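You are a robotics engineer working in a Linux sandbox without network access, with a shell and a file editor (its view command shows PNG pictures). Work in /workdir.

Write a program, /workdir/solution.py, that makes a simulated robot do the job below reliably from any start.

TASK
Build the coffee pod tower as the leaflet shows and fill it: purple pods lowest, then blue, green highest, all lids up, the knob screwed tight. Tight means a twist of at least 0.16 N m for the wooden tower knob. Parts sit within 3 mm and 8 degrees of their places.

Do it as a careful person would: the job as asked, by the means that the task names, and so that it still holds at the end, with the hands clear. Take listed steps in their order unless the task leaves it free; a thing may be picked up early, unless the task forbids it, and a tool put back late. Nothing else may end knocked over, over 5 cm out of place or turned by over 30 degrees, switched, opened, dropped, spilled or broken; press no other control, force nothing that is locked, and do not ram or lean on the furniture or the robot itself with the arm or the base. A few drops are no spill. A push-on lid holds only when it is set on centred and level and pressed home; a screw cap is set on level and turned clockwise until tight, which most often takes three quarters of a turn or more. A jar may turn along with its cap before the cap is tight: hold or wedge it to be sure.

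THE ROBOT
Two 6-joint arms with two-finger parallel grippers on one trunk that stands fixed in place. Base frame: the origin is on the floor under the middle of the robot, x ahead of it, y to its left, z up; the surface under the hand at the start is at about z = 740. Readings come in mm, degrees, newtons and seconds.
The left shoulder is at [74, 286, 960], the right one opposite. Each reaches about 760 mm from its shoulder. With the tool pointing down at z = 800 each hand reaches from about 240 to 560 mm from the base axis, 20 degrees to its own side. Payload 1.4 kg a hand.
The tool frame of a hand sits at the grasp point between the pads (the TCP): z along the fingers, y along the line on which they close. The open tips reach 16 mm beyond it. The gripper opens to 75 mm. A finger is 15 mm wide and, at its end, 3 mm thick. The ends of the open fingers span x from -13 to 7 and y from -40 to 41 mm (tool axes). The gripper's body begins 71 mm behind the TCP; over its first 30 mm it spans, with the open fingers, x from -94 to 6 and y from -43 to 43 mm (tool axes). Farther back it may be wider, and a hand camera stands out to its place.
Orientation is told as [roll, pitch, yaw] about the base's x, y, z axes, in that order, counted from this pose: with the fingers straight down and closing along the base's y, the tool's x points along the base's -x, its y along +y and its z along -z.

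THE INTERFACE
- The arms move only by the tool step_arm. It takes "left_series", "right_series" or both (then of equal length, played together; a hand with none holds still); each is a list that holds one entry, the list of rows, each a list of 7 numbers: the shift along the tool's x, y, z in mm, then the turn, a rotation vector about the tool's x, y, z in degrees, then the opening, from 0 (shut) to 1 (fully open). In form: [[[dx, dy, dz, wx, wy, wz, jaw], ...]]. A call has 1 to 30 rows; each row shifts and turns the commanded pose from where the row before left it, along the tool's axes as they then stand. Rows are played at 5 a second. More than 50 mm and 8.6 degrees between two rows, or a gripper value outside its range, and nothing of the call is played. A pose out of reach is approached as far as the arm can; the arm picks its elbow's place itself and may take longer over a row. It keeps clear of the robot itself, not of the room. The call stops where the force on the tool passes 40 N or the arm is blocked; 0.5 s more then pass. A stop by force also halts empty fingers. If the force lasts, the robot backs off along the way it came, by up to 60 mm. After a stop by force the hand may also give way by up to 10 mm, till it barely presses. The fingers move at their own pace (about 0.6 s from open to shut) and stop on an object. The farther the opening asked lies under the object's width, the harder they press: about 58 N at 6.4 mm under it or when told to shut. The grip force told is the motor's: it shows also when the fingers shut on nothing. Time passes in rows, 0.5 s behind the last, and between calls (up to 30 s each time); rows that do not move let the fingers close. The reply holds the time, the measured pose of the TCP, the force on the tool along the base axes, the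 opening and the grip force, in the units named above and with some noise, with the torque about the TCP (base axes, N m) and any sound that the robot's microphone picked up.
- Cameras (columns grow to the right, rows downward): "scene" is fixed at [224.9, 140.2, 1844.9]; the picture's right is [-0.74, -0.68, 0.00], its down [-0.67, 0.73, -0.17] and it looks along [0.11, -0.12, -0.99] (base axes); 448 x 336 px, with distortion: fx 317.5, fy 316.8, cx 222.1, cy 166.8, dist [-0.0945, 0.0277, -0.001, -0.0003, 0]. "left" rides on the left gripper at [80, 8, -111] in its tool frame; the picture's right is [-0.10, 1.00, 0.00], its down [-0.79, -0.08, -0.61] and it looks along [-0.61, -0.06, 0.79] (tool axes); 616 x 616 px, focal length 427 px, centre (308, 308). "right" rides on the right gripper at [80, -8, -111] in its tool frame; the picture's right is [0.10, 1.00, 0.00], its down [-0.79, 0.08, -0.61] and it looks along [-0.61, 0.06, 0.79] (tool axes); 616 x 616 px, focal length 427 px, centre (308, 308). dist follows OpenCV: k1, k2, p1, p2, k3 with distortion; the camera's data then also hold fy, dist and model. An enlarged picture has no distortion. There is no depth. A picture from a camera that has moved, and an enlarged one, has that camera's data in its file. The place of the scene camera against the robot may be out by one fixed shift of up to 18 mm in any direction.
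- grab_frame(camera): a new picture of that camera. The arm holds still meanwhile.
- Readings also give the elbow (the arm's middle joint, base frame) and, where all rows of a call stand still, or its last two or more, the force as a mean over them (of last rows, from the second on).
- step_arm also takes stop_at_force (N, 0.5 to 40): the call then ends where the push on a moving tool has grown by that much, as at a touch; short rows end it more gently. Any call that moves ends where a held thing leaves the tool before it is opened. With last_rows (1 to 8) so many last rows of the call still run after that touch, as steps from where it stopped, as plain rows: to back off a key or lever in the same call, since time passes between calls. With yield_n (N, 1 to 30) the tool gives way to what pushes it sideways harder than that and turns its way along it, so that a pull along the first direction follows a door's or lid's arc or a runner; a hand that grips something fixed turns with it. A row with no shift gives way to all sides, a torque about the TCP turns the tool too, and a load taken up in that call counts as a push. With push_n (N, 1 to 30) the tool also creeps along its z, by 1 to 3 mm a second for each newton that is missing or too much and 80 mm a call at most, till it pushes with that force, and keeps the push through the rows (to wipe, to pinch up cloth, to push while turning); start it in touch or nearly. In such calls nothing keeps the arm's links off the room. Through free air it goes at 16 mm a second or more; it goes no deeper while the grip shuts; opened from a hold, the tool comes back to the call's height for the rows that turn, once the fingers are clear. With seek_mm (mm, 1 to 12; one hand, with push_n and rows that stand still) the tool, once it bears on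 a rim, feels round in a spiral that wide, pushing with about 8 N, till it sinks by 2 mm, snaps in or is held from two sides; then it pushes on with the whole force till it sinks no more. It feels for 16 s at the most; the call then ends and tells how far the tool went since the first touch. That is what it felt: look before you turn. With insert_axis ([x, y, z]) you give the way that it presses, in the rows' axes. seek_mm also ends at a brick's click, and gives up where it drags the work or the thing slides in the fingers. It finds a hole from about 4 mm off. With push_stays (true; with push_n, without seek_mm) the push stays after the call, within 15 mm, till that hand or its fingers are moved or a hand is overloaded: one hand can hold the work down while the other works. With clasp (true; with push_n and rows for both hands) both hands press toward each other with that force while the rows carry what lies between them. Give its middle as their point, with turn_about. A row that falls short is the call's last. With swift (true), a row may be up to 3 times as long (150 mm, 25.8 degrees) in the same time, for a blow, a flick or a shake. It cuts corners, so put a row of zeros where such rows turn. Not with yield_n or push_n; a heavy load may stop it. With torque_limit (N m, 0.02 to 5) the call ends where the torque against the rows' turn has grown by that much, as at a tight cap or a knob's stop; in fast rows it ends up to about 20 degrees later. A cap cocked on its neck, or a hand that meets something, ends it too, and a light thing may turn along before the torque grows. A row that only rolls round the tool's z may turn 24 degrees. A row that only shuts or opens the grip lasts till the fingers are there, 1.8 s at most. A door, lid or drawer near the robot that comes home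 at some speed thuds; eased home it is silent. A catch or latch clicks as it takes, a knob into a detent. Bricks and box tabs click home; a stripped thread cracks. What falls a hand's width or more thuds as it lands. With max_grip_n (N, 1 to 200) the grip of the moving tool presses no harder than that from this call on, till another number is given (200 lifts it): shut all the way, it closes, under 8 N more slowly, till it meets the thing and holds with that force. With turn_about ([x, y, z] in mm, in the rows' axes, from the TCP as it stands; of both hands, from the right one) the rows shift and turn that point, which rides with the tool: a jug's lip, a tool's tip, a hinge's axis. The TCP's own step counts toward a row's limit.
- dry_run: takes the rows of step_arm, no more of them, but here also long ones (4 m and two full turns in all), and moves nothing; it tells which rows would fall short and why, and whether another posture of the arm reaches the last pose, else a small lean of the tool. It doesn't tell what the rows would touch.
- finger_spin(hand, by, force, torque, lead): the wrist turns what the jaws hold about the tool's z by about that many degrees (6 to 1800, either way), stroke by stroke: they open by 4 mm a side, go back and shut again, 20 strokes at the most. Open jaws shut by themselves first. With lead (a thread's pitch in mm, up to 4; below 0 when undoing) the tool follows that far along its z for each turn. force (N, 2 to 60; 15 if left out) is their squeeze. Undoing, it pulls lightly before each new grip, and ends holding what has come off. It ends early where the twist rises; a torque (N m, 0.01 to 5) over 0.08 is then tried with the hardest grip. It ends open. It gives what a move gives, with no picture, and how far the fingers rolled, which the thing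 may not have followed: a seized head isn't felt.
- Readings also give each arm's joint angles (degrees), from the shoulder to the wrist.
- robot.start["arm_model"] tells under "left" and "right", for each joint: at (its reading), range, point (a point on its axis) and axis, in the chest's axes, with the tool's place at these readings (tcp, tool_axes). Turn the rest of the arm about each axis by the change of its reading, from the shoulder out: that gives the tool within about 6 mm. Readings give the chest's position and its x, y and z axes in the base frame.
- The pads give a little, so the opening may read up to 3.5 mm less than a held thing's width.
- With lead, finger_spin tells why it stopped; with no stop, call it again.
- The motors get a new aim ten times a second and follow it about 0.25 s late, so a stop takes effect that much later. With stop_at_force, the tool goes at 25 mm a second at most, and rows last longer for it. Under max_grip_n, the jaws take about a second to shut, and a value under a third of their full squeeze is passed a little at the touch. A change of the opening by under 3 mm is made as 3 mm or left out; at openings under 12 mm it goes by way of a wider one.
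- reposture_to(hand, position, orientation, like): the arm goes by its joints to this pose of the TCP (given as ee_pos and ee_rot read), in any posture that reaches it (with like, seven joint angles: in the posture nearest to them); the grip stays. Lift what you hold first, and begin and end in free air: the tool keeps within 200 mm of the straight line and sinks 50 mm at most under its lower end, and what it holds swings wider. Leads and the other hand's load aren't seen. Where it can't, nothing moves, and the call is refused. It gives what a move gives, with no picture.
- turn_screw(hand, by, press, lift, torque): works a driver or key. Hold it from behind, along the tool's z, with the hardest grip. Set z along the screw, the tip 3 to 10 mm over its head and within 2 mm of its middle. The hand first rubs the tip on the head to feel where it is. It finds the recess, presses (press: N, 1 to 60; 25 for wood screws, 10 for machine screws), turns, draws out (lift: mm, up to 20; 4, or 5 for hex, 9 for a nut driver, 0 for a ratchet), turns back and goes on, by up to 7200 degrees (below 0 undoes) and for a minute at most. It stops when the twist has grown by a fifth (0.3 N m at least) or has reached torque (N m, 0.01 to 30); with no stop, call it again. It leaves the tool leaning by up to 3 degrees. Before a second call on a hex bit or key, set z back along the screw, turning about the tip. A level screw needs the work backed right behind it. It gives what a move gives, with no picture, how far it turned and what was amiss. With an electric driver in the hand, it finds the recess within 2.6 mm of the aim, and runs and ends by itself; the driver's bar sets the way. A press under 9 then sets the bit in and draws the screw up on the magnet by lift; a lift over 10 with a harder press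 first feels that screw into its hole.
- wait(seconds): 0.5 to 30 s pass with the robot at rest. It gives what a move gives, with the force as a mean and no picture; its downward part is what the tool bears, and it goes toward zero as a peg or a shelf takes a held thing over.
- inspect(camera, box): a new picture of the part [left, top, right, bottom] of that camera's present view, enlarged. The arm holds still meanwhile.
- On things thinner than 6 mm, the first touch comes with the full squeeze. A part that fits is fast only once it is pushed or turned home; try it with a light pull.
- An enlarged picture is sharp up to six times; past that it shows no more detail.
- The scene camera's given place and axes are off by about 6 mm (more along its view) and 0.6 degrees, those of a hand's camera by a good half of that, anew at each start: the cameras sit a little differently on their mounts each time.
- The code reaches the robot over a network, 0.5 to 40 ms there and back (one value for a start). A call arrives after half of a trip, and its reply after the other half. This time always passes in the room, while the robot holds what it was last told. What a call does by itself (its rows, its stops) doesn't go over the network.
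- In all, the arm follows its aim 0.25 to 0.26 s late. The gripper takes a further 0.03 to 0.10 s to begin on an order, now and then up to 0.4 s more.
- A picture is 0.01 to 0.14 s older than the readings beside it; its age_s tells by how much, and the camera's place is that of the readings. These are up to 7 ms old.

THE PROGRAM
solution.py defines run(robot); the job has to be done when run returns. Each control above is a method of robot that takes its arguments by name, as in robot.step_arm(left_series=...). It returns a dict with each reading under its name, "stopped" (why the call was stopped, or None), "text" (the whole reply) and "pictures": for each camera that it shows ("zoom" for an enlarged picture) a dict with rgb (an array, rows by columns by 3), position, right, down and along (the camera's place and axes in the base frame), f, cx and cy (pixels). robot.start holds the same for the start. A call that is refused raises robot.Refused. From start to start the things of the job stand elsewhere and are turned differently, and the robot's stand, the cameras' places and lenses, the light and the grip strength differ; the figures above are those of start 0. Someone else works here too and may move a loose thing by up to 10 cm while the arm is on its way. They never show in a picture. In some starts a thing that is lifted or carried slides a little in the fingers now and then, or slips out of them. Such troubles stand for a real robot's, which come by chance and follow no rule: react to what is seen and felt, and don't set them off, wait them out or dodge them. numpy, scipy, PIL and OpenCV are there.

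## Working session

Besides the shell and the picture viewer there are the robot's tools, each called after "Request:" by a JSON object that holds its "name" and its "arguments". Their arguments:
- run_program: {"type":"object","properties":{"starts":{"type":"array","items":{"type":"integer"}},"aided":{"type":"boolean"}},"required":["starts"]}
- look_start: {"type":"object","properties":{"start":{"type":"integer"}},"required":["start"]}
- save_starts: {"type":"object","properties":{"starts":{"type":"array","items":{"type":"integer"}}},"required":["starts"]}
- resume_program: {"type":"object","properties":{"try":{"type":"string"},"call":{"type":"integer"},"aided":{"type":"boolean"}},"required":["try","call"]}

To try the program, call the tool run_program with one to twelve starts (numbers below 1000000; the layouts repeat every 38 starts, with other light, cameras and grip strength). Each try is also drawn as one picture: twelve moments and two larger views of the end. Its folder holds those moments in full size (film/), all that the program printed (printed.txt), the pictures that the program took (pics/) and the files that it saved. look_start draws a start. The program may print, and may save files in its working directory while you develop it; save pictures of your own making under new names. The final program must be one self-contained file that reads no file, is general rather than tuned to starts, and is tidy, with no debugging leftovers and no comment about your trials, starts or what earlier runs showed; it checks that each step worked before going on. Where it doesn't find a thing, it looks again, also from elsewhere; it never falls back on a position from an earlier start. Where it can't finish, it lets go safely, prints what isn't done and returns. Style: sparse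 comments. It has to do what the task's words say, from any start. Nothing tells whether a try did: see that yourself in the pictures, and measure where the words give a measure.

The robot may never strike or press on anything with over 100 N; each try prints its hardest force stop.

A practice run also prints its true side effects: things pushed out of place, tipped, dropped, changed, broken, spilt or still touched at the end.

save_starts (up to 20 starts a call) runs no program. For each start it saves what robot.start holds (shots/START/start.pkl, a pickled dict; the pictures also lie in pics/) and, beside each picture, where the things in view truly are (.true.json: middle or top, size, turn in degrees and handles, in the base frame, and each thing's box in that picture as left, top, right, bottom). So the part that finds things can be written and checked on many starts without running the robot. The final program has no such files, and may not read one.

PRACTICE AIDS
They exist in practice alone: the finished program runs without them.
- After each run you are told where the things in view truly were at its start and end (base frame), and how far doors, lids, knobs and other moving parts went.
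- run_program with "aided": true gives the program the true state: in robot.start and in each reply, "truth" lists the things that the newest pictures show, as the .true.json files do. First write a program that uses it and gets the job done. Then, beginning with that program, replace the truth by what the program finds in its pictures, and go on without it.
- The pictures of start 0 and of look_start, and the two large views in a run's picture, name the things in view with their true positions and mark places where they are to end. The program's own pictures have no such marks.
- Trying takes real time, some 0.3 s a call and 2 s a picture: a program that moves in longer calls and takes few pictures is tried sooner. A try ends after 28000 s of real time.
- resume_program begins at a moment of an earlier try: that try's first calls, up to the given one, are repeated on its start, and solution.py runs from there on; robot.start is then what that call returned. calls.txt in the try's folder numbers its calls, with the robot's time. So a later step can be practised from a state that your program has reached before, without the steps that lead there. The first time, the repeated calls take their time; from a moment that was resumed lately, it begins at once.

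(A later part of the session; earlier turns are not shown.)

```bash
cd /workdir && sed -n 520,810p runs/030_start6/spy.txt | cut -c1-200 | grep -v "^##    follow" | awk '{ if ($0 ~ /step_arm/) { sub(/step_arm/,""); } print }'
```

```text
802  r rows 17 [-182.6  408.5   65.1  -57.    -0.8  -69.1] jaw 0.00  t 956.5 F [-1.9, -1.4, 0.0] T -0.04 open 49.4 14.5 p [404.  158.6 893.7] 
803  r rows 1 [-0.6  1.7  1.1 -0.1  0.1 -0.3] jaw 0.00  t 957.2 F [-0.3, -0.6, 0.3] T -0.04 open 49.4 14.3 p [403.5 159.9 894.1] 
804  r rows 1 [ 0.1  1.5  0.8 -0.1  0.1 -0.2] jaw 0.00  t 957.9 F [-0.2, -0.7, -0.9] T 0.05 open 49.4 14.6 p [401.8 160.4 892.8] 
805  r rows 1 [0. 0. 0. 0. 0. 0.] jaw 0.00  t 958.6 F [-0.5, 0.6, -0.6] T -0.03 open 49.4 14.3 p [402.  160.3 892.7] 
806 grab_frame l rows 0  jaw 0.00 {'camera': 'right'}
## view 24 [ 53.5 573.1 892.9  36.5 -40.3]
## > gauge (view)
## < gauge <blue pod [24.  -0.3 31.9] lean 139.9 yaw -179.9>
## < align [-2.5  4.1 -0.7]
## < exact ([397.9 164.7 861.2], R)
## > lower (right, <blue pod [400.8 162.8 822. ] lean 0.0 yaw 0.0>, [397.9 164.7 861.2], R)
## > enter (right, [397.9 164.7 870.2], R, 9)
807  r rows 1 [-2.6  2.7  3.1  0.2  0.2  0.1] jaw 0.00  t 959.5 F [-2.4, -1.5, -0.9] T 0.0 open 49.4 14.7 p [398.  164.2 892. ] 
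## > sink ([397.9 164.7 874.2], R)
808  r rows 1 [ 4.2 -0.1  5.7  0.1 -0.   0.1] jaw 0.00  t 960.2 F [4.7, 3.3, 0.7] T 0.06 open 49.4 14.0 p [398.6 165.8 887.5] 
809  r rows 1 [3.7 0.2 3.9 0.  0.1 0.1] jaw 0.00  t 961.0 F [0.5, -0.4, 0.8] T 0.01 open 49.4 14.4 p [398.1 164.4 880.5] 
810  r rows 1 [ 1.4  0.   2.1  0.1 -0.   0.1] jaw 0.00  t 961.7 F [-0.4, -1.0, -0.2] T -0.04 open 49.4 14.6 p [398.2 165.  879.6] 
811  r rows 1 [1.7 0.1 1.8 0.1 0.1 0.1] jaw 0.00  t 962.4 F [2.3, 2.3, 0.4] T 0.05 open 49.4 14.2 p [397.5 165.  876.1] 
812  r rows 1 [ 1.6 -0.2  1.9 -0.1 -0.   0.1] jaw 0.00  t 963.2 F [4.4, 2.8, 0.6] T 0.02 open 49.4 13.8 p [396.8 165.6 873.5] 
## < sink -0.67
813  r rows 1 [ 0.4 -0.6 -0.3 -0.  -0.1  0. ] jaw 0.00  t 963.9 F [-0.1, 0.9, 0.5] T -0.01 open 49.4 14.3 p [397.5 164.9 872.8] 
## > sink ([397.9 164.7 860.7], R, 4, 4)
814  r rows 1 [ 2.6 -0.3  3.1 -0.1 -0.1 -0. ] jaw 0.00  t 964.6 F [-0.6, 0.1, 0.9] T 0.04 open 49.4 14.5 p [397.2 165.1 869.1] 
815  r rows 1 [ 2.2 -0.4  2.5 -0.1 -0.1 -0. ] jaw 0.00  t 965.4 F [0.4, -0.3, 0.5] T 0.01 open 49.4 14.4 p [397.8 164.9 868. ] 
816  r rows 1 [ 1.9 -0.1  2.2 -0.1 -0.  -0. ] jaw 0.00  t 966.1 F [0.2, -0.6, 0.9] T -0.01 open 49.4 14.3 p [397.6 164.6 865.9] 
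817  r rows 1 [ 1.5 -0.2  2.  -0.1 -0.1 -0. ] jaw 0.00  t 966.8 F [0.5, -0.6, 0.8] T 0.0 open 49.4 14.6 p [397.6 164.2 863.8] 
818  r rows 1 [ 1.4 -0.3  2.1 -0.1 -0.1 -0. ] jaw 0.00  t 967.5 F [-1.9, -2.4, 0.5] T 0.0 open 49.4 14.5 p [398.4 164.8 860.4] 
## < sink -0.23
## < enter [397.9 164.7 870.2]
819  r rows 2 [0. 0. 0. 0. 0. 0.] jaw 0.85  t 968.6 F [-0.6, -0.1, 0.1] T -0.02 open 63.6 0.0 p [398.8 164.2 858.7] 
820  r rows 2 [-21.8   1.2 -27.7  -0.    0.    0. ] jaw 0.85  t 969.5 F [-1.4, -1.9, -2.1] T 0.02 open 63.6 0.0 p [398.2 163.2 881.9] 
## STATE 16 tower 11 call 820 t 969.5 cpu 14
## > confirm (<blue pod [400.8 162.8 822. ] lean 0.0 yaw 0.0>)
821  r rows 1 [0. 0. 0. 0. 0. 0.] jaw 0.85  t 970.3 F [0.7, 0.3, -0.8] T -0.05 open 63.6 0.1 p [398.3 163.3 882. ] 
822 grab_frame l rows 0  jaw 0.00 {'camera': 'right'}
## view 25 [ 54.  574.5 892.2  35.8 -40.1]
## > perch (view, <blue pod [400.8 162.8 822. ] lean 0.0 yaw 0.0>)
## < align [-1.3  3.1 -0.3]
## < perch <blue pod [401.4 163.4 822.2] lean 0.3 yaw -0.0>
## < confirm True
## STATE 17 tower 12 call 822 t 970.3 cpu 14
## > add (sleeve)
## > relay ((<sleeve [ 524.1 -172.9  743. ] lean 0.2 yaw -0.0>, <sleeve [ 576.  -167.9  743. ] lean 0.1 yaw 0.1>), (<sleeve [376.6 206.7 840. ] lean 0.0 yaw 73.8>))
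## < relay (plan(5.0 right <sleeve [ 524.1 -172.9  743. ] lean 0.2 yaw -0.0> [ 15.3 479.6 780.7   4.7 -20. ] (33, (0, 0, 5), 36, 15, 19.1)), <sleeve [418.  44. 744.] lean 0.0 yaw -0.0>)
## > take (plan(5.0 right <sleeve [ 524.1 -172.9  743. ] lean 0.2 yaw -0.0> [ 15.3 479.6 780.7   4.7 -20. ] (33, (0, 0, 5), 36, 15, 19.1)))
823  r rows 2 [0. 0. 0. 0. 0. 0.] jaw 0.48 {'max_grip_n': 200} t 972.1 F [0.2, -0.3, -1.0] T 0.01 open 46.3 54.0 p [398.  163.7 886.3] 
824  r rows 2 [0. 0. 0. 0. 0. 0.] jaw 0.48 {'max_grip_n': 200} t 973.1 F [-1.2, -0.3, 0.5] T 0.04 open 46.3 53.9 p [398.  163.7 886.4] 
825  r rows 17 [ 218.5 -280.6  -63.1   34.    20.2   60.9] jaw 0.48  t 977.1 F [-0.1, -0.2, -0.2] T 0.03 open 46.3 53.6 p [ 523.5 -172.4  831.4] 
826  r rows 1 [ 0.7 -0.4 -0.3  0.2  0.2 -0. ] jaw 0.48  t 977.9 F [0.2, 0.8, -0.3] T 0.0 open 46.3 54.2 p [ 523.4 -173.1  831. ] 
827  r rows 1 [0. 0. 0. 0. 0. 0.] jaw 0.48  t 978.6 F [0.9, -0.5, -0.5] T 0.01 open 46.3 53.8 p [ 523.4 -173.1  831. ] 
828 grab_frame l rows 0  jaw 0.00 {'camera': 'right'}
## view 26 [ 15.3 479.6 830.7   4.7 -20. ]
## ! take Trouble('the sleeve is not where it was')
## ! add Trouble('the sleeve is not where it was')
## STATE 18 tower 12 call 828 t 978.6 cpu 15
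## > hunt (<sleeve [ 524.1 -172.9  743. ] lean 0.2 yaw -0.0>)
829  r rows 5 [ 28.2  19.1 -84.1   4.8  10.1  19.1] jaw 0.48  t 980.2 F [3.1, 0.7, -0.6] T 0.02 open 35.5 0.1 p [ 482.7 -167.5  887.9] ['stopped in row 4 (right hand): the held thing left the 
830  r rows 5 [-46.4 -34.4 -11.   -4.6   1.5 -24.2] jaw 0.48  t 981.7 F [2.0, 1.2, 1.2] T -0.03 open 35.5 0.1 p [ 537.9 -189.7  911.6] 
831  r rows 1 [0. 0. 0. 0. 0. 0.] jaw 0.48  t 982.5 F [2.5, 1.7, 2.1] T 0.0 open 35.5 0.0 p [ 537.8 -189.8  911.6] 
832 grab_frame l rows 0  jaw 0.00 {'camera': 'right'}
## view 27 [ 12.9 488.  904.4  15.7 -10. ]
##    tumbled [(array([ 539.1, -200.4,  753.3]), 84, 0.86), (array([ 538.9, -199.8,  752.9]), 90, 0.84), (array([ 583.3, -165.9,  754.7]), 114, 0.44), (array([ 703.5, -119. ,  764. ]), 169, 0.41)]
## > examine (<sleeve [ 529.1 -183.2  751.4] lean 84.4 yaw -38.2>)
833  r rows 5 [ 36.8 -10.   66.7  -7.3 -10.3 -27.1] jaw 0.48  t 985.7 F [-0.9, 0.9, 1.0] T -0.01 open 35.5 0.2 p [ 520.  -212.9  828.6] 
834  r rows 1 [0. 0. 0. 0. 0. 0.] jaw 0.48  t 986.5 F [1.3, 0.5, -0.5] T -0.02 open 35.5 0.1 p [ 520.  -213.2  828.9] 
835 grab_frame l rows 0  jaw 0.00 {'camera': 'right'}
## view 28 [ 10.6 469.7 833.3  46.1 -20. ]
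836  r rows 19 [-9.1 23.8  2.8 31.2  0.5 84.5] jaw 0.48  t 990.9 F [-0.3, -0.2, -1.0] T 0.02 open 35.5 0.1 p [ 526.1 -183.5  835. ] 
837  r rows 1 [0. 0. 0. 0. 0. 0.] jaw 0.48  t 991.6 F [-0.6, 0.3, 0.2] T -0.01 open 35.5 0.1 p [ 526.1 -183.5  835. ] 
838 grab_frame l rows 0  jaw 0.00 {'camera': 'right'}
## view 29 [ 14.1 480.6 833.3 -47.4 -20. ]
##    tumbled [(array([ 541.1, -197.3,  752.9]), 86, 0.78), (array([ 541.1, -197.1,  752.6]), 94, 0.74), (array([ 544.9, -191.4,  756.5]), 79, 0.43), (array([ 544.6, -212.9,  757.4]), 83, 0.28)]
##    tumbled [(array([ 541. , -197.6,  753.3]), 88, 0.76), (array([ 540.4, -198. ,  753. ]), 88, 0.58), (array([ 545.6, -204.5,  754.1]), 84, 0.38), (array([ 536.2, -183.1,  767.1]), 53, 0.34)]
## < examine <sleeve [ 552.3 -214.2  752.3] lean 87.9 yaw -168.8>
## STATE 19 tower 12 call 838 t 991.6 cpu 18
## > stand_up (<sleeve [ 552.3 -214.2  752.3] lean 87.9 yaw -168.8>)
## > take (plan(24.0 right <sleeve [ 552.3 -214.2  752.3] lean 87.9 yaw -168.8> [ 13.5 486.9 760.9 -69.5 -30. ] (31, (1, 0, 8), 36, 15, 19.1)))
839  r rows 2 [0. 0. 0. 0. 0. 0.] jaw 0.48 {'max_grip_n': 200} t 994.6 F [-0.3, -0.8, -0.3] T 0.0 open 35.5 0.1 p [ 526.1 -183.4  835. ] 
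840  r rows 4 [  0.6   2.8  23.5   9.9 -10.   20.5] jaw 0.48  t 995.9 F [-1.3, -0.1, 0.1] T 0.02 open 35.5 0.0 p [ 533.7 -186.3  812.6] 
841  r rows 1 [0. 0. 0. 0. 0. 0.] jaw 0.48  t 996.6 F [-1.6, -0.9, -0.7] T 0.02 open 35.5 0.0 p [ 533.8 -186.3  812.6] 
842 grab_frame l rows 0  jaw 0.00 {'camera': 'right'}
## view 30 [ 13.5 486.9 810.9 -69.5 -30. ]
843  r rows 1 [-0.1  0.2 -0.9  0.4  0.   0.7] jaw 0.48  t 997.5 F [-0.2, -0.2, 0.4] T 0.02 open 35.5 0.1 p [ 533.5 -185.7  813. ] 
## > sink ([ 533.3 -185.5  761.6], R)
844  r rows 3 [ 9.8  1.2 17.4  0.1 -0.1 -0.1] jaw 0.48  t 998.6 F [-0.7, -1.3, 0.7] T 0.01 open 35.5 0.1 p [ 534.5 -184.7  794.9] 
845  r rows 2 [ 6.5  0.1 11.6  0.1 -0.1 -0.1] jaw 0.48  t 999.5 F [3.6, 1.3, -1.0] T 0.01 open 35.5 0.1 p [ 533.1 -186.2  781.7] 
846  r rows 2 [ 4.1  0.8  6.9 -0.  -0.1  0. ] jaw 0.48  t 1000.4 F [0.8, 0.3, -0.2] T 0.03 open 35.5 0.0 p [ 532.9 -185.3  774.1] 
847  r rows 1 [2.3 0.4 4.4 0.  0.  0. ] jaw 0.48  t 1001.1 F [-4.1, -2.0, 0.6] T 0.03 open 35.5 0.1 p [ 532.7 -185.4  769. ] 
848  r rows 1 [ 1.3  0.4  2.6 -0.  -0.   0. ] jaw 0.48  t 1001.8 F [0.3, -0.7, 0.2] T 0.0 open 35.5 0.0 p [ 532.5 -185.4  765.4] 
849  r rows 1 [ 1.   0.4  2.3 -0.1 -0.   0. ] jaw 0.48  t 1002.6 F [-1.2, -0.8, 0.0] T -0.01 open 35.5 0.1 p [ 532.9 -185.5  762.1] 
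## < sink 0.49
850  r rows 2 [0. 0. 0. 0. 0. 0.] jaw 0.00 {'max_grip_n': 15} t 1004.5 F [1.1, 0.2, 0.3] T -0.02 open 19.4 10.4 p [ 534.5 -185.6  762.1] 
851  r rows 2 [0. 0. 0. 0. 0. 0.] jaw 0.00 {'max_grip_n': 15} t 1005.4 F [1.0, 0.5, 0.7] T 0.01 open 19.4 9.5 p [ 534.5 -185.6  762.1] 
852  r rows 4 [-25.4  -3.2 -45.2   0.    0.   -0. ] jaw 0.00  t 1006.7 F [-2.7, -1.0, -1.0] T 0.01 open 19.4 9.9 p [ 530.1 -186.6  805.4] 
## STATE 20 tower 12 call 852 t 1006.7 cpu 19
## > lay (right)
853  r rows 21 [168.2 -46.7 -78.1 -35.3   4.9 -68.2] jaw 0.00  t 1011.6 F [0.5, 0.3, -1.1] T -0.03 open 19.4 9.4 p [ 335.2 -165.5  815.5] 
854  r rows 1 [ 0.1  0.8 -0.4 -0.2 -0.2 -0.4] jaw 0.00  t 1012.3 F [0.5, 0.2, -0.1] T 0.02 open 19.4 10.0 p [ 333.6 -164.9  815.7] 
## > sink ([ 334.3 -164.2  765.1], R)
855  r rows 3 [ 7.1  0.3 18.8 -0.  -0.2 -0.1] jaw 0.00  t 1013.5 F [0.7, -0.6, 2.5] T 0.03 open 19.4 9.9 p [ 334.7 -163.9  798.4] 
856  r rows 2 [ 5.2 -0.  12.3  0.   0.2  0. ] jaw 0.00  t 1014.4 F [-1.7, -1.9, 0.4] T -0.04 open 19.4 9.6 p [ 333.4 -164.7  784.1] 
857  r rows 1 [ 2.4  0.1  7.3 -0.   0.   0.1] jaw 0.00  t 1015.1 F [0.2, 0.3, 1.5] T 0.03 open 19.4 9.5 p [ 334.3 -163.9  777.7] 
858  r rows 1 [ 2.  -0.1  4.7  0.   0.1  0.1] jaw 0.00  t 1015.8 F [-0.4, -0.6, -0.3] T -0.01 open 19.4 9.8 p [ 334.  -164.2  772.3] 
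859  r rows 1 [ 1.  -0.   2.7  0.  -0.   0.1] jaw 0.00  t 1016.5 F [0.1, 1.0, 0.5] T 0.05 open 19.4 10.1 p [ 333.3 -164.1  768.7] 
860  r rows 1 [ 0.5 -0.2  2.5  0.  -0.1  0.1] jaw 0.00  t 1017.3 F [-0.7, -0.6, 0.6] T 0.01 open 19.4 10.4 p [ 333.3 -164.6  765.9] 
## < sink 0.80
861  r rows 2 [0. 0. 0. 0. 0. 0.] jaw 0.42  t 1018.4 F [1.1, 0.4, -0.4] T 0.01 open 31.4 0.0 p [ 334.5 -163.8  766.7] 
862  r rows 3 [-19.2  -0.3 -48.1   0.    0.   -0. ] jaw 0.42  t 1019.5 F [2.3, 1.5, -1.3] T 0.03 open 31.4 0.0 p [ 333.6 -163.9  816.1] 
## STATE 21 tower 12 call 862 t 1019.5 cpu 19
## > hunt (<sleeve [ 363.6 -153.5  753.5] lean 82.0 yaw -126.0>)
863  r rows 6 [-24.8  -2.2 -96.7  -4.7  25.4 -19.8] jaw 0.42  t 1021.3 F [-1.6, -0.6, 0.3] T -0.01 open 31.4 0.1 p [ 340.3 -163.1  912.3] 
864  r rows 1 [0. 0. 0. 0. 0. 0.] jaw 0.42  t 1022.0 F [-1.3, -1.0, -0.4] T 0.02 open 31.4 0.0 p [ 340.4 -163.   912.3] 
865 grab_frame l rows 0  jaw 0.00 {'camera': 'right'}
## view 31 [ 26.  313.3 910.8  14.8   0. ]
##    tumbled [(array([ 346.1, -163. ,  753.5]), 97, 0.75), (array([ 345.6, -162.4,  754.1]), 84, 0.68), (array([345.9, -46.3, 807.9]), 47, 0.53), (array([ 336.3, -231.7,  755. ]), 86, 0.51)]
## > examine (<sleeve [ 365.2 -157.5  756.1] lean 97.4 yaw 14.9>)
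866  r rows 6 [ 24.4  -4.6  79.   -5.1 -20.4 -29.3] jaw 0.42  t 1026.4 F [-0.1, 0.9, -0.2] T -0.02 open 31.4 0.1 p [ 330.7 -180.7  833.7] 
867  r rows 1 [0. 0. 0. 0. 0. 0.] jaw 0.42  t 1027.2 F [1.4, 0.5, 0.2] T 0.01 open 31.4 0.0 p [ 330.7 -180.7  833.7] 
868 grab_frame l rows 0  jaw 0.00 {'camera': 'right'}
## view 32 [ 23.8 297.6 833.5  46.8 -20. ]
869  r rows 21 [-8.9 23.3  2.8 31.4  0.5 84.4] jaw 0.42  t 1032.0 F [-0.1, -1.2, 0.5] T 0.03 open 31.4 0.1 p [ 329.  -149.7  834.2] 
870  r rows 1 [0. 0. 0. 0. 0. 0.] jaw 0.42  t 1032.7 F [-0.8, -0.8, -0.1] T 0.03 open 31.4 0.1 p [ 329.1 -149.7  834.2] 
871 grab_frame l rows 0  jaw 0.00 {'camera': 'right'}
## view 33 [ 29.3 308.7 833.5 -48.7 -20. ]
##    tumbled [(array([ 347.5, -158.8,  750.6]), 91, 0.88), (array([ 346.7, -160.1,  752.4]), 88, 0.76), (array([ 343.7, -169.6,  766.9]), 41, 0.3), (array([ 346.8, -153.7,  753.1]), 79, 0.3)]
##    tumbled [(array([ 347.7, -160.8,  751.9]), 95, 0.82), (array([ 346.3, -161. ,  752.8]), 88, 0.8), (array([ 336. , -159.7,  764.8]), 44, 0.48), (array([ 352.1, -159.2,  751.8]), 74, 0.39)]
## < examine <sleeve [ 365.2 -154.1  752.3] lean 88.1 yaw 131.2>
## STATE 22 tower 12 call 871 t 1032.7 cpu 24
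## > stand_up (<sleeve [ 365.2 -154.1  752.3] lean 88.1 yaw 131.2>)
## > take (plan(14.6 right <sleeve [ 365.2 -154.1  752.3] lean 88.1 yaw 131.2> [ 25.8 324.5 758.9  -6.2 -45. ] (9, (1, 0, 8), 36, 15, 19.1)))
872  r rows 2 [0. 0. 0. 0. 0. 0.] jaw 0.48 {'max_grip_n': 200} t 1037.4 F [-0.7, -0.7, 0.3] T -0.01 open 36.5 0.2 p [ 329.1 -149.4  834.3] 
873  r rows 10 [ -1.9  -6.   34.1 -20.7 -25.6 -32.6] jaw 0.48  t 1039.9 F [-2.9, -0.4, 1.2] T -0.06 open 36.5 0.0 p [ 352.9 -159.2  811.6] 
874  r rows 1 [0. 0. 0. 0. 0. 0.] jaw 0.48  t 1040.6 F [0.6, -0.4, 0.5] T -0.02 open 36.5 0.1 p [ 352.6 -159.1  811.5] 
875 grab_frame l rows 0  jaw 0.00 {'camera': 'right'}
## view 34 [ 25.8 324.5 808.9  -6.2 -45. ]
876  r rows 1 [-0.6 -0.8 -0.3 -0.2 -0.  -0.2] jaw 0.48  t 1041.5 F [-1.5, 0.3, -0.6] T -0.01 open 36.5 0.1 p [ 353.2 -159.6  811.5] 
## > sink ([ 352.5 -159.4  759.5], R)
877  r rows 3 [13.7  0.5 14.9 -0.2 -0.1 -0.2] jaw 0.48  t 1042.7 F [-0.5, 0.7, 1.2] T -0.04 open 36.5 0.0 p [ 352.6 -159.8  792.1] 
878  r rows 2 [ 8.8  0.4  9.9 -0.   0.  -0.1] jaw 0.48  t 1043.6 F [0.4, 0.5, 1.6] T -0.01 open 36.5 0.0 p [ 352.4 -158.6  778.4] 
879  r rows 1 [ 5.2 -0.3  5.7 -0.   0.  -0. ] jaw 0.48  t 1044.3 F [-0.8, -1.3, 1.8] T 0.05 open 36.5 0.2 p [ 352.7 -158.4  771.3] 
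880  r rows 1 [ 3.4 -0.4  3.4 -0.   0.  -0. ] jaw 0.48  t 1045.0 F [-0.8, 0.5, 0.7] T -0.03 open 36.5 0.1 p [ 353.  -159.5  766.4] 
881  r rows 1 [ 2.   0.1  1.9 -0.   0.  -0.1] jaw 0.48  t 1045.8 F [-0.7, 0.9, -2.0] T -0.09 open 36.5 0.1 p [ 352.7 -159.6  763.8] 
882  r rows 1 [ 1.7  0.1  1.9  0.   0.  -0. ] jaw 0.48  t 1046.5 F [-1.4, 0.4, 1.7] T -0.01 open 36.5 0.1 p [ 352.  -160.3  761.2] 
883  r rows 1 [ 1.4  0.3  2.2  0.  -0.1  0. ] jaw 0.48  t 1047.3 F [-0.2, -0.6, 2.1] T 0.03 open 36.5 0.0 p [ 354.5 -157.7  760.9] 
884  r rows 1 [ 2.6 -0.4  1.   0.1  0.4  0.1] jaw 0.48  t 1048.0 F [-2.0, 0.4, 3.5] T -0.09 open 36.5 0.0 p [ 356.7 -157.7  760.8] 
885  r rows 1 [ 2.   0.   1.6  0.   0.1 -0. ] jaw 0.48  t 1048.7 F [0.0, 0.2, 2.7] T 0.0 open 36.5 0.0 p [ 359.6 -156.7  760.6] 
886  r rows 1 [ 2.2  0.   1.4  0.   0.2 -0. ] jaw 0.48  t 1049.4 F [-0.5, 1.0, 2.3] T 0.03 open 36.5 0.1 p [ 361.3 -155.7  760.6] 
887  r rows 1 [-5.  -0.1 -5.9  0.   0.  -0. ] jaw 0.48  t 1050.1 F [0.5, 0.6, -0.7] T 0.03 open 36.5 0.1 p [ 356.4 -157.8  761.1] 
## < sink 1.04
888  r rows 2 [0. 0. 0. 0. 0. 0.] jaw 0.00 {'max_grip_n': 15} t 1052.2 F [0.7, -0.1, 0.7] T -0.02 open 19.2 13.3 p [ 355.3 -158.6  761.2] 
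889  r rows 2 [0. 0. 0. 0. 0. 0.] jaw 0.00 {'max_grip_n': 15} t 1053.2 F [0.1, 1.2, 0.4] T -0.03 open 19.2 13.4 p [ 355.3 -158.6  761.2] 
890  r rows 4 [-34.7  -0.9 -40.9   0.    0.1  -0. ] jaw 0.00  t 1054.5 F [-0.4, -0.1, -3.3] T 0.0 open 19.2 14.0 p [ 346.4 -162.2  806.8] 
## STATE 23 tower 12 call 890 t 1054.5 cpu 26
## > lay (right)
891  r rows 5 [-27.  -32.3  17.6  -0.4   4.1   0.4] jaw 0.00  t 1056.5 F [0.2, 0.2, 0.6] T -0.03 open 19.2 13.6 p [ 390.3 -181.1  814.3] 
## > sink ([ 391.  -180.7  762.3], R)
892  r rows 3 [11.8  0.1 16.4 -0.2 -0.1 -0.1] jaw 0.00  t 1057.6 F [-0.6, 0.7, 1.6] T -0.01 open 19.2 13.5 p [ 391.5 -180.7  794.6] 
893  r rows 2 [ 8.   0.1 10.3  0.1 -0.1 -0.1] jaw 0.00  t 1058.5 F [1.7, 0.7, -0.9] T -0.03 open 19.2 13.2 p [ 390.6 -180.6  781.5] 
894  r rows 1 [ 4.6 -0.1  6.3  0.  -0.1  0. ] jaw 0.00  t 1059.2 F [0.0, -0.8, 1.1] T 0.04 open 19.2 13.3 p [ 389.8 -180.8  773. ] 
895  r rows 1 [ 2.2 -0.2  3.8 -0.  -0.   0. ] jaw 0.00  t 1059.9 F [0.1, 0.2, 0.4] T -0.04 open 19.2 14.2 p [ 389.3 -181.2  767.6] 
896  r rows 1 [ 0.8 -0.1  2.6  0.  -0.2  0. ] jaw 0.00  t 1060.6 F [-0.9, 0.1, 0.5] T -0.03 open 19.2 13.0 p [ 389.9 -181.2  765.4] 
897  r rows 1 [ 1.1  0.   2.4  0.  -0.2 -0. ] jaw 0.00  t 1061.5 F [1.3, 0.1, 0.9] T 0.08 open 19.2 13.2 p [ 391.4 -179.7  763.3] 
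898  r rows 1 [ 1.8 -0.4  1.8 -0.   0.1  0. ] jaw 0.00  t 1062.2 F [-1.0, 0.3, 0.7] T -0.02 open 19.2 13.8 p [ 392.5 -180.6  762.1] 
## < sink -0.15
899  r rows 2 [0. 0. 0. 0. 0. 0.] jaw 0.42  t 1063.7 F [-0.2, 0.3, 0.9] T -0.02 open 31.2 0.1 p [ 392.4 -180.5  762. ] 
900  r rows 3 [-32.4  -0.3 -42.   -0.    0.1   0. ] jaw 0.42  t 1064.8 F [-0.4, 0.1, -1.8] T 0.0 open 31.2 0.1 p [ 392.  -180.9  811.4] 
## STATE 24 tower 12 call 900 t 1064.8 cpu 26
## > hunt (<sleeve [ 402.1 -177.1  752.8] lean 82.4 yaw 167.7>)
901  r rows 8 [ -19.2    4.  -105.2   -5.5   40.9  -13.1] jaw 0.42  t 1067.0 F [-1.1, -0.4, -1.4] T -0.03 open 31.2 0.0 p [ 378.1 -183.5  912.1] 
902  r rows 1 [0. 0. 0. 0. 0. 0.] jaw 0.42  t 1067.7 F [-0.3, -0.4, 0.0] T -0.02 open 31.2 0.1 p [ 378.3 -183.5  912.1] 
903 grab_frame l rows 0  jaw 0.00 {'camera': 'right'}
## view 35 [ 20.  339.8 910.8  14.8   0. ]
##    tumbled [(array([ 383.9, -182.9,  753.8]), 82, 0.83), (array([ 383.2, -183.2,  754.4]), 89, 0.75), (array([350.4, -48.4, 809.4]), 44, 0.54), (array([ 334.6, -229.3,  755. ]), 83, 0.5)]
## > examine (<sleeve [ 364.8 -188.2  751.1] lean 82.2 yaw -33.1>)
904  r rows 6 [ 23.1  -3.6  79.   -5.1 -20.4 -29.6] jaw 0.42  t 1072.3 F [-3.3, 0.1, -0.2] T -0.03 open 31.2 0.1 p [ 367.3 -199.2  833.4] 
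905  r rows 1 [0. 0. 0. 0. 0. 0.] jaw 0.42  t 1073.0 F [-0.3, 0.2, 0.0] T 0.0 open 31.2 0.1 p [ 367.3 -199.2  833.5] 
906 grab_frame l rows 0  jaw 0.00 {'camera': 'right'}
## view 36 [ 18.2 324.8 833.7  46.6 -20. ]
907  r rows 19 [-9.1 23.4  2.8 31.3  0.5 84.4] jaw 0.42  t 1077.5 F [-0.5, 0.7, 0.3] T 0.01 open 31.2 0.1 p [ 368.  -167.   834.9] 
908  r rows 1 [0. 0. 0. 0. 0. 0.] jaw 0.42  t 1078.2 F [-0.7, -0.7, 0.2] T 0.0 open 31.2 0.1 p [ 368.  -166.9  834.9] 
909 grab_frame l rows 0  jaw 0.00 {'camera': 'right'}
## view 37 [ 23.3 335.8 833.7 -48.4 -20. ]
##    tumbled [(array([ 386.2, -182. ,  751.7]), 95, 0.8), (array([ 384.7, -183.5,  753.4]), 89, 0.7), (array([ 389.4, -180.9,  751.8]), 70, 0.44), (array([ 389.5, -181. ,  756. ]), 87, 0.32)]
##    tumbled [(array([ 386.1, -183.3,  752. ]), 99, 0.86), (array([ 384.6, -183.5,  752.5]), 88, 0.84), (array([ 368.9, -180.1,  765.4]), 47, 0.45), (array([ 376.2, -176.9,  765. ]), 46, 0.33)]
## < examine <sleeve [ 404.  -176.5  752.8] lean 89.8 yaw -71.3>
## STATE 25 tower 12 call 909 t 1078.2 cpu 31
## > stand_up (<sleeve [ 404.  -176.5  752.8] lean 89.8 yaw -71.3>)
## > take (plan(13.2 right <sleeve [ 404.  -176.5  752.8] lean 89.8 yaw -71.3> [ 19.8 330.3 759.7  -0.4 -40. ] (31, (1, 0, 8), 36, 15, 19.1)))
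910  r rows 2 [0. 0. 0. 0. 0. 0.] jaw 0.48 {'max_grip_n': 200} t 1082.3 F [-0.2, -0.3, 0.4] T 0.0 open 36.2 0.0 p [ 368.3 -167.5  835.1] 
911  r rows 7 [  6.  -16.9  29.1 -22.2 -20.5 -38.4] jaw 0.48  t 1084.2 F [0.4, 1.0, -1.3] T -0.06 open 36.2 0.0 p [ 369.9 -188.1  810.3] 
912  r rows 1 [0. 0. 0. 0. 0. 0.] jaw 0.48  t 1084.9 F [0.7, 0.3, -0.4] T 0.01 open 36.2 0.0 p [ 369.9 -188.1  810.2] 
913 grab_frame l rows 0  jaw 0.00 {'camera': 'right'}
## view 38 [ 19.8 330.2 809.7  -0.4 -40. ]
914  r rows 1 [-1.3 -0.1  1.7 -0.3 -0.  -0.3] jaw 0.48  t 1085.9 F [1.1, 0.3, -0.4] T -0.06 open 36.2 0.0 p [ 371.8 -186.5  810.9] 
## > sink ([ 372.5 -187.7  759.1], R)
915  r rows 3 [12.  -0.6 16.3 -0.   0.  -0.1] jaw 0.48  t 1087.0 F [0.1, -0.5, 1.3] T 0.02 open 36.2 0.2 p [ 373.3 -187.6  791.7] 
916  r rows 2 [ 8.2  0.2 10.3 -0.1  0.  -0.1] jaw 0.48  t 1087.9 F [-1.0, -0.2, 1.0] T -0.04 open 36.2 0.0 p [ 373.3 -188.3  778.1] 
917  r rows 1 [ 4.8  0.5  6.  -0.1 -0.1 -0. ] jaw 0.48  t 1088.7 F [-1.1, -0.2, 1.4] T 0.01 open 36.2 0.1 p [ 371.6 -187.8  770.8] 
918  r rows 1 [ 2.5 -0.1  4.1 -0.1 -0.2  0. ] jaw 0.48  t 1089.4 F [0.4, 0.2, 1.1] T -0.08 open 36.2 0.0 p [ 372.2 -187.8  765.6] 
919  r rows 1 [ 1.5 -0.   2.2  0.2  0.1  0. ] jaw 0.48  t 1090.1 F [0.1, -0.8, 3.0] T 0.05 open 36.2 0.0 p [ 371.8 -186.6  763.1] 
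920  r rows 1 [ 1.4 -0.6  2.1  0.1  0.1  0.1] jaw 0.48  t 1090.9 F [-5.2, -3.2, 6.5] T 0.09 open 36.2 0.1 p [ 372.4 -186.7  761.6] 
921  r rows 1 [ 1.6 -0.5  2.   0.2  0.1  0.1] jaw 0.48  t 1091.6 F [-2.4, 0.5, 5.0] T -0.01 open 36.2 0.1 p [ 373.6 -187.7  761.7] 
922  r rows 1 [ 1.6  0.   2.   0.   0.  -0. ] jaw 0.48  t 1092.4 F [-4.1, -1.5, 6.5] T -0.01 open 36.2 0.2 p [ 376.7 -186.5  761.5] 
923  r rows 1 [ 1.9  0.1  1.8  0.   0.1 -0. ] jaw 0.48  t 1093.1 F [-4.3, -0.8, 8.6] T -0.03 open 36.2 0.1 p [ 380.  -185.3  761.2] 
924  r rows 1 [ 2.1  0.1  1.5  0.   0.2 -0. ] jaw 0.48  t 1093.8 F [-2.6, -1.9, 8.1] T 0.04 open 36.2 0.1 p [ 381.1 -184.1  761.2] 
925  r rows 1 [-5.  -0.1 -6.8 -0.   0.   0. ] jaw 0.48  t 1094.5 F [0.3, 0.0, 0.2] T 0.0 open 36.2 0.1 p [ 378.4 -185.5  761.5] 
## < sink 2.07
926  r rows 2 [0. 0. 0. 0. 0. 0.] jaw 0.00 {'max_grip_n': 15} t 1096.8 F [-0.4, 0.3, 0.1] T 0.0 open 19.2 15.1 p [ 378.3 -185.8  761.7] 
927  r rows 2 [0. 0. 0. 0. 0. 0.] jaw 0.00 {'max_grip_n': 15} t 1097.8 F [0.4, 0.3, -0.1] T 0.04 open 19.2 15.1 p [ 378.3 -185.7  761.7] 
928  r rows 4 [-31.1  -0.4 -42.9  -0.    0.1   0. ] jaw 0.00  t 1099.1 F [0.3, 0.2, -2.0] T 0.03 open 5.0 0.0 p [ 370.3 -189.1  807. ] ['stopped in row 4 (right hand): the held thing left the 
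## ! take Trouble('stopped in row 4 (right hand): the held thing left the tool; the commanded pose is now the measured one')
## ! stand_up Trouble('stopped in row 4 (right hand): the held thing left the tool; the commanded pose is now the measured one')
## STATE 26 tower 12 call 928 t 1099.1 cpu 33
929  r rows 2 [0. 0. 0. 0. 0. 0.] jaw 0.53  t 1100.4 F [-0.4, -0.1, -0.4] T 0.0 open 40.1 0.1 p [ 369.9 -189.   806.9] 
## > hunt (<sleeve [ 378.7 -186.1  744. ] lean 0.0 yaw 0.0>)
930  r rows 8 [ -19.8    4.2 -110.5   -5.3   39.6  -13.5] jaw 0.53  t 1102.6 F [-0.2, -0.6, 0.8] T 0.0 open 40.1 0.1 p [ 355.1 -192.3  911.6] 
931  r rows 1 [0. 0. 0. 0. 0. 0.] jaw 0.53  t 1103.3 F [0.0, -1.7, 0.2] T 0.01 open 40.1 0.1 p [ 355.2 -192.3  911.6] 
932 grab_frame l rows 0  jaw 0.00 {'camera': 'right'}
## view 39 [ 19.9 314.7 910.8  14.8   0. ]
##    tumbled [(array([ 378.9, -182.9,  753.7]), 78, 0.91), (array([ 380.1, -182.1,  750.1]), 94, 0.76), (array([358.3, -29.8, 799.7]), 82, 0.6), (array([ 432.3, -111.3,  807.5]), 40, 0.59)]
## > examine (<sleeve [ 360.2 -188.5  749.5] lean 77.8 yaw 31.8>)
933  r rows 6 [  4.6 -11.3  80.4  -5.1 -20.4 -30. ] jaw 0.53  t 1108.2 F [0.3, 0.5, 0.4] T 0.0 open 40.1 0.1 p [ 364.9 -197.7  834.6] 
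934  r rows 1 [0. 0. 0. 0. 0. 0.] jaw 0.53  t 1108.9 F [1.3, 1.1, 0.3] T -0.01 open 40.1 0.1 p [ 364.9 -197.7  834.6] 
935 grab_frame l rows 0  jaw 0.00 {'camera': 'right'}
## view 40 [ 18.5 320.1 833.7  46.7 -20. ]
936  r rows 19 [-9.1 23.4  2.8 31.3  0.5 84.4] jaw 0.53  t 1113.4 F [0.4, 1.2, 0.1] T 0.03 open 40.1 0.0 p [ 363.7 -167.   834.4] 
937  r rows 1 [0. 0. 0. 0. 0. 0.] jaw 0.53  t 1114.1 F [-0.2, -0.2, 0.9] T 0.01 open 40.1 0.0 p [ 363.6 -167.   834.3] 
938 grab_frame l rows 0  jaw 0.00 {'camera': 'right'}
## view 41 [ 23.6 331.1 833.7 -48.4 -20. ]
##    tumbled [(array([ 381.4, -180.8,  749.9]), 94, 0.84), (array([ 379.3, -184.1,  754.1]), 88, 0.75), (array([ 383.7, -180.7,  751.3]), 69, 0.39), (array([ 374.8, -190.1,  765. ]), 38, 0.32)]
##    tumbled [(array([ 381.3, -183.4,  751.7]), 98, 0.87), (array([ 379.8, -183.7,  752.2]), 89, 0.76), (array([ 364.7, -179.7,  765.5]), 50, 0.47), (array([ 367.4, -179.8,  767. ]), 48, 0.4)]
## < examine <sleeve [ 398.4 -176.7  752.8] lean 89.4 yaw -77.4>
## STATE 27 tower 12 call 938 t 1114.1 cpu 38
## > stand_up (<sleeve [ 398.4 -176.7  752.8] lean 89.4 yaw -77.4>)
## > take (plan(12.4 right <sleeve [ 398.4 -176.7  752.8] lean 89.4 yaw -77.4> [ 20.1 324.9 759.9  -0.6 -40. ] (31, (1, 0, 8), 36, 15, 19.1)))
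939  r rows 2 [0. 0. 0. 0. 0. 0.] jaw 0.48 {'max_grip_n': 200} t 1118.5 F [-0.6, 0.8, -0.1] T 0.0 open 36.0 0.0 p [ 363.9 -167.1  834.3] 
940  r rows 7 [  6.4 -17.1  28.6 -22.1 -20.5 -38.2] jaw 0.48  t 1120.5 F [-0.8, 0.3, -0.7] T 0.03 open 36.0 0.1 p [ 364.2 -187.7  809. ] 
941  r rows 1 [0. 0. 0. 0. 0. 0.] jaw 0.48  t 1121.2 F [-0.3, 0.1, -1.1] T 0.0 open 36.0 0.0 p [ 364.2 -187.6  809.1] 
942 grab_frame l rows 0  jaw 0.00 {'camera': 'right'}
## view 42 [ 20.1 324.9 809.9  -0.6 -40. ]
943  r rows 1 [-0.5 -0.2 -0.4 -0.4 -0.  -0.4] jaw 0.48  t 1122.2 F [-0.6, 1.0, -0.1] T 0.0 open 36.0 0.1 p [ 363.9 -187.6  809. ] 
## > sink ([ 365.2 -188.7  760.5], R)
944  r rows 3 [11.4 -0.6 16.  -0.1 -0.2 -0.1] jaw 0.48  t 1123.3 F [1.2, 0.6, 0.3] T 0.01 open 36.0 0.0 p [ 366.3 -188.4  792.9] 
945  r rows 2 [ 8.3  0.1 10.1 -0.1  0.1  0. ] jaw 0.48  t 1124.3 F [0.0, 0.3, 0.7] T 0.01 open 36.0 0.0 p [ 366.4 -188.8  779.8] 
946  r rows 1 [ 5.1  0.3  5.9 -0.1  0.1  0. ] jaw 0.48  t 1125.0 F [-0.4, 0.1, 1.0] T -0.02 open 36.0 0.0 p [ 365.6 -189.   772. ] 
947  r rows 1 [ 2.9  0.2  3.7  0.1 -0.1  0. ] jaw 0.48  t 1125.7 F [-1.0, -0.5, 1.5] T -0.01 open 36.0 0.0 p [ 364.8 -188.6  767.1] 
948  r rows 1 [ 1.5 -0.1  2.2  0.1  0.2  0. ] jaw 0.48  t 1126.4 F [-0.5, -0.4, 0.9] T -0.02 open 36.0 0.1 p [ 364.2 -189.6  763.6] 
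949  r rows 1 [ 1.   0.3  2.4  0.1 -0.1 -0.1] jaw 0.48  t 1127.1 F [-2.4, -1.0, 3.5] T 0.0 open 36.0 0.0 p [ 364.  -189.2  762. ] 
950  r rows 1 [ 1.   0.   2.4  0.1 -0.2 -0. ] jaw 0.48  t 1127.9 F [-2.3, -1.3, 5.3] T 0.01 open 36.0 0.0 p [ 366.4 -188.2  761.7] 
951  r rows 1 [ 1.6  0.   1.9  0.   0.  -0. ] jaw 0.48  t 1128.6 F [-2.1, -0.5, 5.7] T 0.02 open 36.0 0.1 p [ 368.1 -187.2  761.4] 
952  r rows 1 [ 1.8 -0.   1.8  0.   0.1  0. ] jaw 0.48  t 1129.3 F [-4.1, -0.3, 7.2] T 0.03 open 36.0 0.0 p [ 371.1 -186.1  761.2] 
953  r rows 1 [-3.5 -0.  -4.7 -0.   0.   0. ] jaw 0.48  t 1130.0 F [0.2, -0.3, -0.8] T 0.02 open 36.0 0.1 p [ 369.6 -186.8  761.7] 
## < sink 0.71
954  r rows 2 [0. 0. 0. 0. 0. 0.] jaw 0.00 {'max_grip_n': 15} t 1132.1 F [0.7, -0.7, -0.5] T 0.02 open 19.2 14.6 p [ 369.3 -186.8  761.6] 
955  r rows 2 [0. 0. 0. 0. 0. 0.] jaw 0.00 {'max_grip_n': 15} t 1133.0 F [0.2, 0.3, -0.1] T -0.01 open 19.2 14.5 p [ 369.3 -186.8  761.6] 
956  r rows 4 [-31.3  -0.2 -41.7  -0.    0.1   0. ] jaw 0.00  t 1134.3 F [-0.2, 0.3, -2.3] T 0.01 open 19.2 14.4 p [ 362.5 -189.8  807.1] 
## STATE 28 tower 12 call 956 t 1134.3 cpu 40
## > lay (right)
957  r rows 15 [  2.1  36.7 -25.7   0.8  76.1  56.2] jaw 0.00  t 1138.1 F [-0.1, 0.3, -0.4] T 0.04 open 19.2 14.5 p [ 351.5 -151.6  827.7] 
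958  r rows 1 [ 0.7 -0.4  0.1 -0.1  0.3  0.1] jaw 0.00  t 1138.8 F [-0.4, 1.1, -0.2] T 0.03 open 19.2 14.5 p [ 351.4 -151.6  827.6] 
959  r rows 1 [ 0.7 -0.3  0.  -0.1  0.3  0.1] jaw 0.00  t 1139.5 F [1.4, -0.9, -0.9] T 0.03 open 19.2 14.1 p [ 350.  -151.7  827.9] 
## > sink ([ 350.  -151.3  777.3], R)
960  r rows 3 [-12.4   0.8  15.8  -0.1  -0.    0. ] jaw 0.00  t 1140.6 F [1.0, -1.1, -0.7] T 0.03 open 19.2 13.9 p [ 350.  -151.7  809.5] 
961  r rows 2 [-8.   0.5 10.2  0.  -0.  -0. ] jaw 0.00  t 1141.5 F [-0.3, 0.1, 0.5] T 0.03 open 19.2 14.1 p [ 349.1 -151.7  795.9] 
962  r rows 1 [-4.8  0.7  5.7  0.  -0.  -0. ] jaw 0.00  t 1142.3 F [-1.1, 0.0, 0.6] T -0.01 open 19.2 14.8 p [ 348.6 -152.   788.3] 
963  r rows 1 [-3.   0.8  3.3 -0.1 -0.2 -0.1] jaw 0.00  t 1143.0 F [-2.1, 0.0, 0.6] T 0.01 open 19.2 14.6 p [ 349.  -151.7  784.2] 
964  r rows 1 [-2.   0.6  2.  -0.1 -0.1 -0.1] jaw 0.00  t 1143.7 F [-1.3, 0.5, 0.4] T 0.02 open 19.2 14.9 p [ 349.9 -151.7  782.5] 
965  r rows 1 [-1.5  0.2  2.  -0.1 -0.1 -0.1] jaw 0.00  t 1144.4 F [0.5, 1.0, -0.8] T 0.04 open 19.2 14.7 p [ 349.6 -150.7  782.7] 
966  r rows 1 [-1.6  0.   1.9 -0.  -0.  -0. ] jaw 0.00  t 1145.1 F [-0.3, -0.5, 1.5] T 0.03 open 19.2 14.6 p [ 349.7 -151.   782.6] 
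967  r rows 1 [-1.6  0.1  2.  -0.  -0.  -0. ] jaw 0.00  t 1145.9 F [0.8, 0.0, 3.0] T 0.02 open 19.2 14.6 p [ 349.7 -151.1  782.5] 
968  r rows 1 [-1.6  0.1  2.  -0.  -0.  -0. ] jaw 0.00  t 1146.6 F [-1.1, -0.8, 5.0] T 0.04 open 19.2 15.0 p [ 349.5 -150.3  782.3] 
969  r rows 1 [ 5.3 -0.2 -6.8  0.   0.   0. ] jaw 0.00  t 1147.3 F [1.5, 0.1, 0.1] T -0.02 open 19.2 14.5 p [ 349.6 -150.2  782.8] 
## < sink 5.02
970  r rows 2 [0. 0. 0. 0. 0. 0.] jaw 0.42  t 1148.4 F [-0.4, 0.1, -0.4] T -0.02 open 31.2 0.0 p [ 349.7 -150.2  782.6] 
971  r rows 2 [ 30.3  -1.3 -38.8   0.    0.    0. ] jaw 0.42  t 1149.3 F [2.8, -0.5, -0.9] T 0.0 open 31.2 0.1 p [ 350.7 -149.8  827.2] 
## STATE 29 tower 12 call 971 t 1149.3 cpu 41
## > hunt (<sleeve [ 348.6 -149.7  750.8] lean 12.5 yaw 145.4>)
972  r rows 15 [ 50.9 -10.6 -60.9  17.5 -35.4 -49.2] jaw 0.42  t 1152.9 F [1.8, 0.4, 0.7] T -0.01 open 31.2 0.1 p [ 325.1 -146.7  910.1] 
973  r rows 1 [0. 0. 0. 0. 0. 0.] jaw 0.42  t 1153.6 F [0.6, 1.3, -0.1] T -0.01 open 31.2 0.0 p [ 325.  -146.7  910. ] 
974 grab_frame l rows 0  jaw 0.00 {'camera': 'right'}
## view 43 [ 29.9 305.8 910.8 -17.5   0. ]
```

```bash
cd /workdir && for d in runs/028*; do echo == $d; cat $d/printed.txt | cut -c1-220 | head -20; grep -n -B4 "left the tool" $d/spy.txt | grep -v '## !' | cut -c1-260 | head -14; done
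```

```text
== runs/028_start2
[state 3 tower 1 call 250 view 53] Trying again: the tier is not where it was
calls 1576 views 156 time 1894.8 cpu 164 tower 21
== runs/028_start3
[state 1 tower 0 call 170 view 41] Trying again: stopped in row 4 (left hand): the arm was blocked; the commanded pose is now the measured one
[state 8 tower 5 call 434 view 61] Trying again: a pose is out of reach
[state 9 tower 5 call 435 view 61] Trying again: a pose is out of reach
[state 10 tower 5 call 436 view 61] Trying again: a pose is out of reach
[state 29 tower 21 call 1364 view 127] Trying again: a pose is out of reach
[state 30 tower 21 call 1365 view 127] Trying again: a pose is out of reach
[state 31 tower 21 call 1366 view 127] Trying again: a pose is out of reach
[state 32 tower 21 call 1367 view 127] Trying again: a pose is out of reach
[state 33 tower 21 call 1368 view 127] a pose is out of reach
in move
    arm.travel(stance, self.solids())
    ~~~~~~~~~~^^^^^^^^^^^^^^^^^^^^^^^
  File "solution.py", line 505, in travel
    self.play(path)
    ~~~~~~~~~^^^^^^
  File "solution.py", line 177, in play
    raise Trouble('a pose is out of reach')
<run_path>.Trouble: a pose is out of reach

During handling of the above exception, another exception occurred:
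== runs/028_start4
[state 7 tower 5 call 414 view 59] Trying again: there is no way to move the purple pod
[state 8 tower 5 call 414 view 59] Trying again: there is no way to move the purple pod
[state 9 tower 5 call 414 view 59] Trying again: there is no way to move the purple pod
[state 10 tower 5 call 414 view 59] Trying again: there is no way to move the purple pod
[state 11 tower 5 call 414 view 59] Trying again: there is no way to move the purple pod
[state 12 tower 5 call 414 view 59] Trying again: there is no way to move the purple pod
[state 13 tower 5 call 414 view 59] Trying again: there is no way to move the purple pod
[state 14 tower 5 call 414 view 59] Trying again: there is no way to move the purple pod
[state 15 tower 5 call 414 view 59] there is no way to move the purple pod
^^^^^^^^^^^^^^^^^^^^^^^^^^^^^^^
  File "solution.py", line 1774, in g
    try: r = f(self, *a, **k)
             ~^^^^^^^^^^^^^^^
  File "solution.py", line 1310, in relay
    raise Trouble(f'there is no way to move the {things[0]}')
<run_path>.Trouble: there is no way to move the purple pod

During handling of the above exception, another exception occurred:

Traceback (most recent call last):
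== runs/028_start5
[state 7 tower 4 call 400 view 60] Trying again: the purple pod is not where it was
[state 25 tower 20 call 1328 view 127] Trying again: the knob did not go in
[state 27 tower 20 call 1357 view 130] Trying again: the knob is not where it was
[state 28 tower 20 call 1456 view 133] Trying again: the knob did not go in
[state 30 tower 20 call 1484 view 136] Trying again: the knob has been moved
calls 1832 views 160 time 2089.6 cpu 211 tower 21
== runs/028_start6
[state 9 tower 6 call 501 view 65] Trying again: stopped in row 8 (left hand): the held thing left the tool; the commanded pose is now the measured one
[state 16 tower 11 call 848 view 94] Trying again: the blue pod sits wrongly
[state 25 tower 18 call 1275 view 150] Trying again: no sleeve is to be found
[state 26 tower 18 call 1365 view 178] Trying again: no sleeve is to be found
[state 27 tower 18 call 1453 view 206] Trying again: no sleeve is to be found
[state 28 tower 18 call 1541 view 234] Trying again: no sleeve is to be found
[state 29 tower 18 call 1630 view 262] Trying again: no sleeve is to be found
[state 30 tower 18 call 1718 view 290] Trying again: no sleeve is to be found
[state 31 tower 18 call 1806 view 318] no sleeve is to be found
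d(PARTS[len(self.tower)])
    ~~~~~~~~^^^^^^^^^^^^^^^^^^^^^^^^
  File "solution.py", line 1774, in g
    try: r = f(self, *a, **k)
             ~^^^^^^^^^^^^^^^
  File "solution.py", line 1619, in add
    raise Trouble(f'no {name} is to be found')
<run_path>.Trouble: no sleeve is to be found

During handling of the above exception, another exception occurred:

776-500 step_arm l rows 4 [-35.4   2.1 -40.1   0.    0.    0. ] jaw 0.00  t 642.4 F [-4.3, 2.8, -1.1] T 0.03 open 19.2 15.7 p [578.8  30.4 816.2] 
777-## > put (left, (<sleeve [375.5 207.  778. ] lean 0.0 yaw 73.9>), True)
778-## > exact (left, [ 371.8  208.7 1018.2  -20.   -39.6], <sleeve [375.5 207.  778. ] lean 0.0 yaw 73.9>, True)
779-## > sight (left, [ 371.8  208.7 1018.2  -20.   -39.6], <sleeve [375.5 207.  778. ] lean 0.0 yaw 73.9>)
780:501 step_arm l rows 17 [  90.1  142.8 -322.5   -6.8    1.6   -6.8] jaw 0.00  t 644.9 F [-1.4, 0.5, -0.5] T -0.02 open 0.0 41.4 p [418.7 113.8 922.7] ['stopped in row 8 (left hand): the held thing left the tool; the commanded pose is now the measured one']
== runs/028_start7
[state 21 tower 13 call 988 view 101] Trying again: there is no way to move the tier
[state 22 tower 13 call 988 view 101] Trying again: there is no way to move the tier
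[state 23 tower 13 call 988 view 101] Trying again: there is no way to move the tier
[state 24 tower 13 call 988 view 101] Trying again: there is no way to move the tier
[state 25 tower 13 call 988 view 101] Trying again: there is no way to move the tier
[state 26 tower 13 call 988 view 101] Trying again: there is no way to move the tier
[state 27 tower 13 call 988 view 101] Trying again: there is no way to move the tier
[state 28 tower 13 call 988 view 101] Trying again: there is no way to move the tier
[state 29 tower 13 call 988 view 101] there is no way to move the tier
^^^^^^^^^^^^^^^^^^^^^^^^^^^^^^^^^^^^^
  File "solution.py", line 1774, in g
    try: r = f(self, *a, **k)
             ~^^^^^^^^^^^^^^^
  File "solution.py", line 1310, in relay
    raise Trouble(f'there is no way to move the {things[0]}')
<run_path>.Trouble: there is no way to move the tier

During handling of the above exception, another exception occurred:

Traceback (most recent call last):
```

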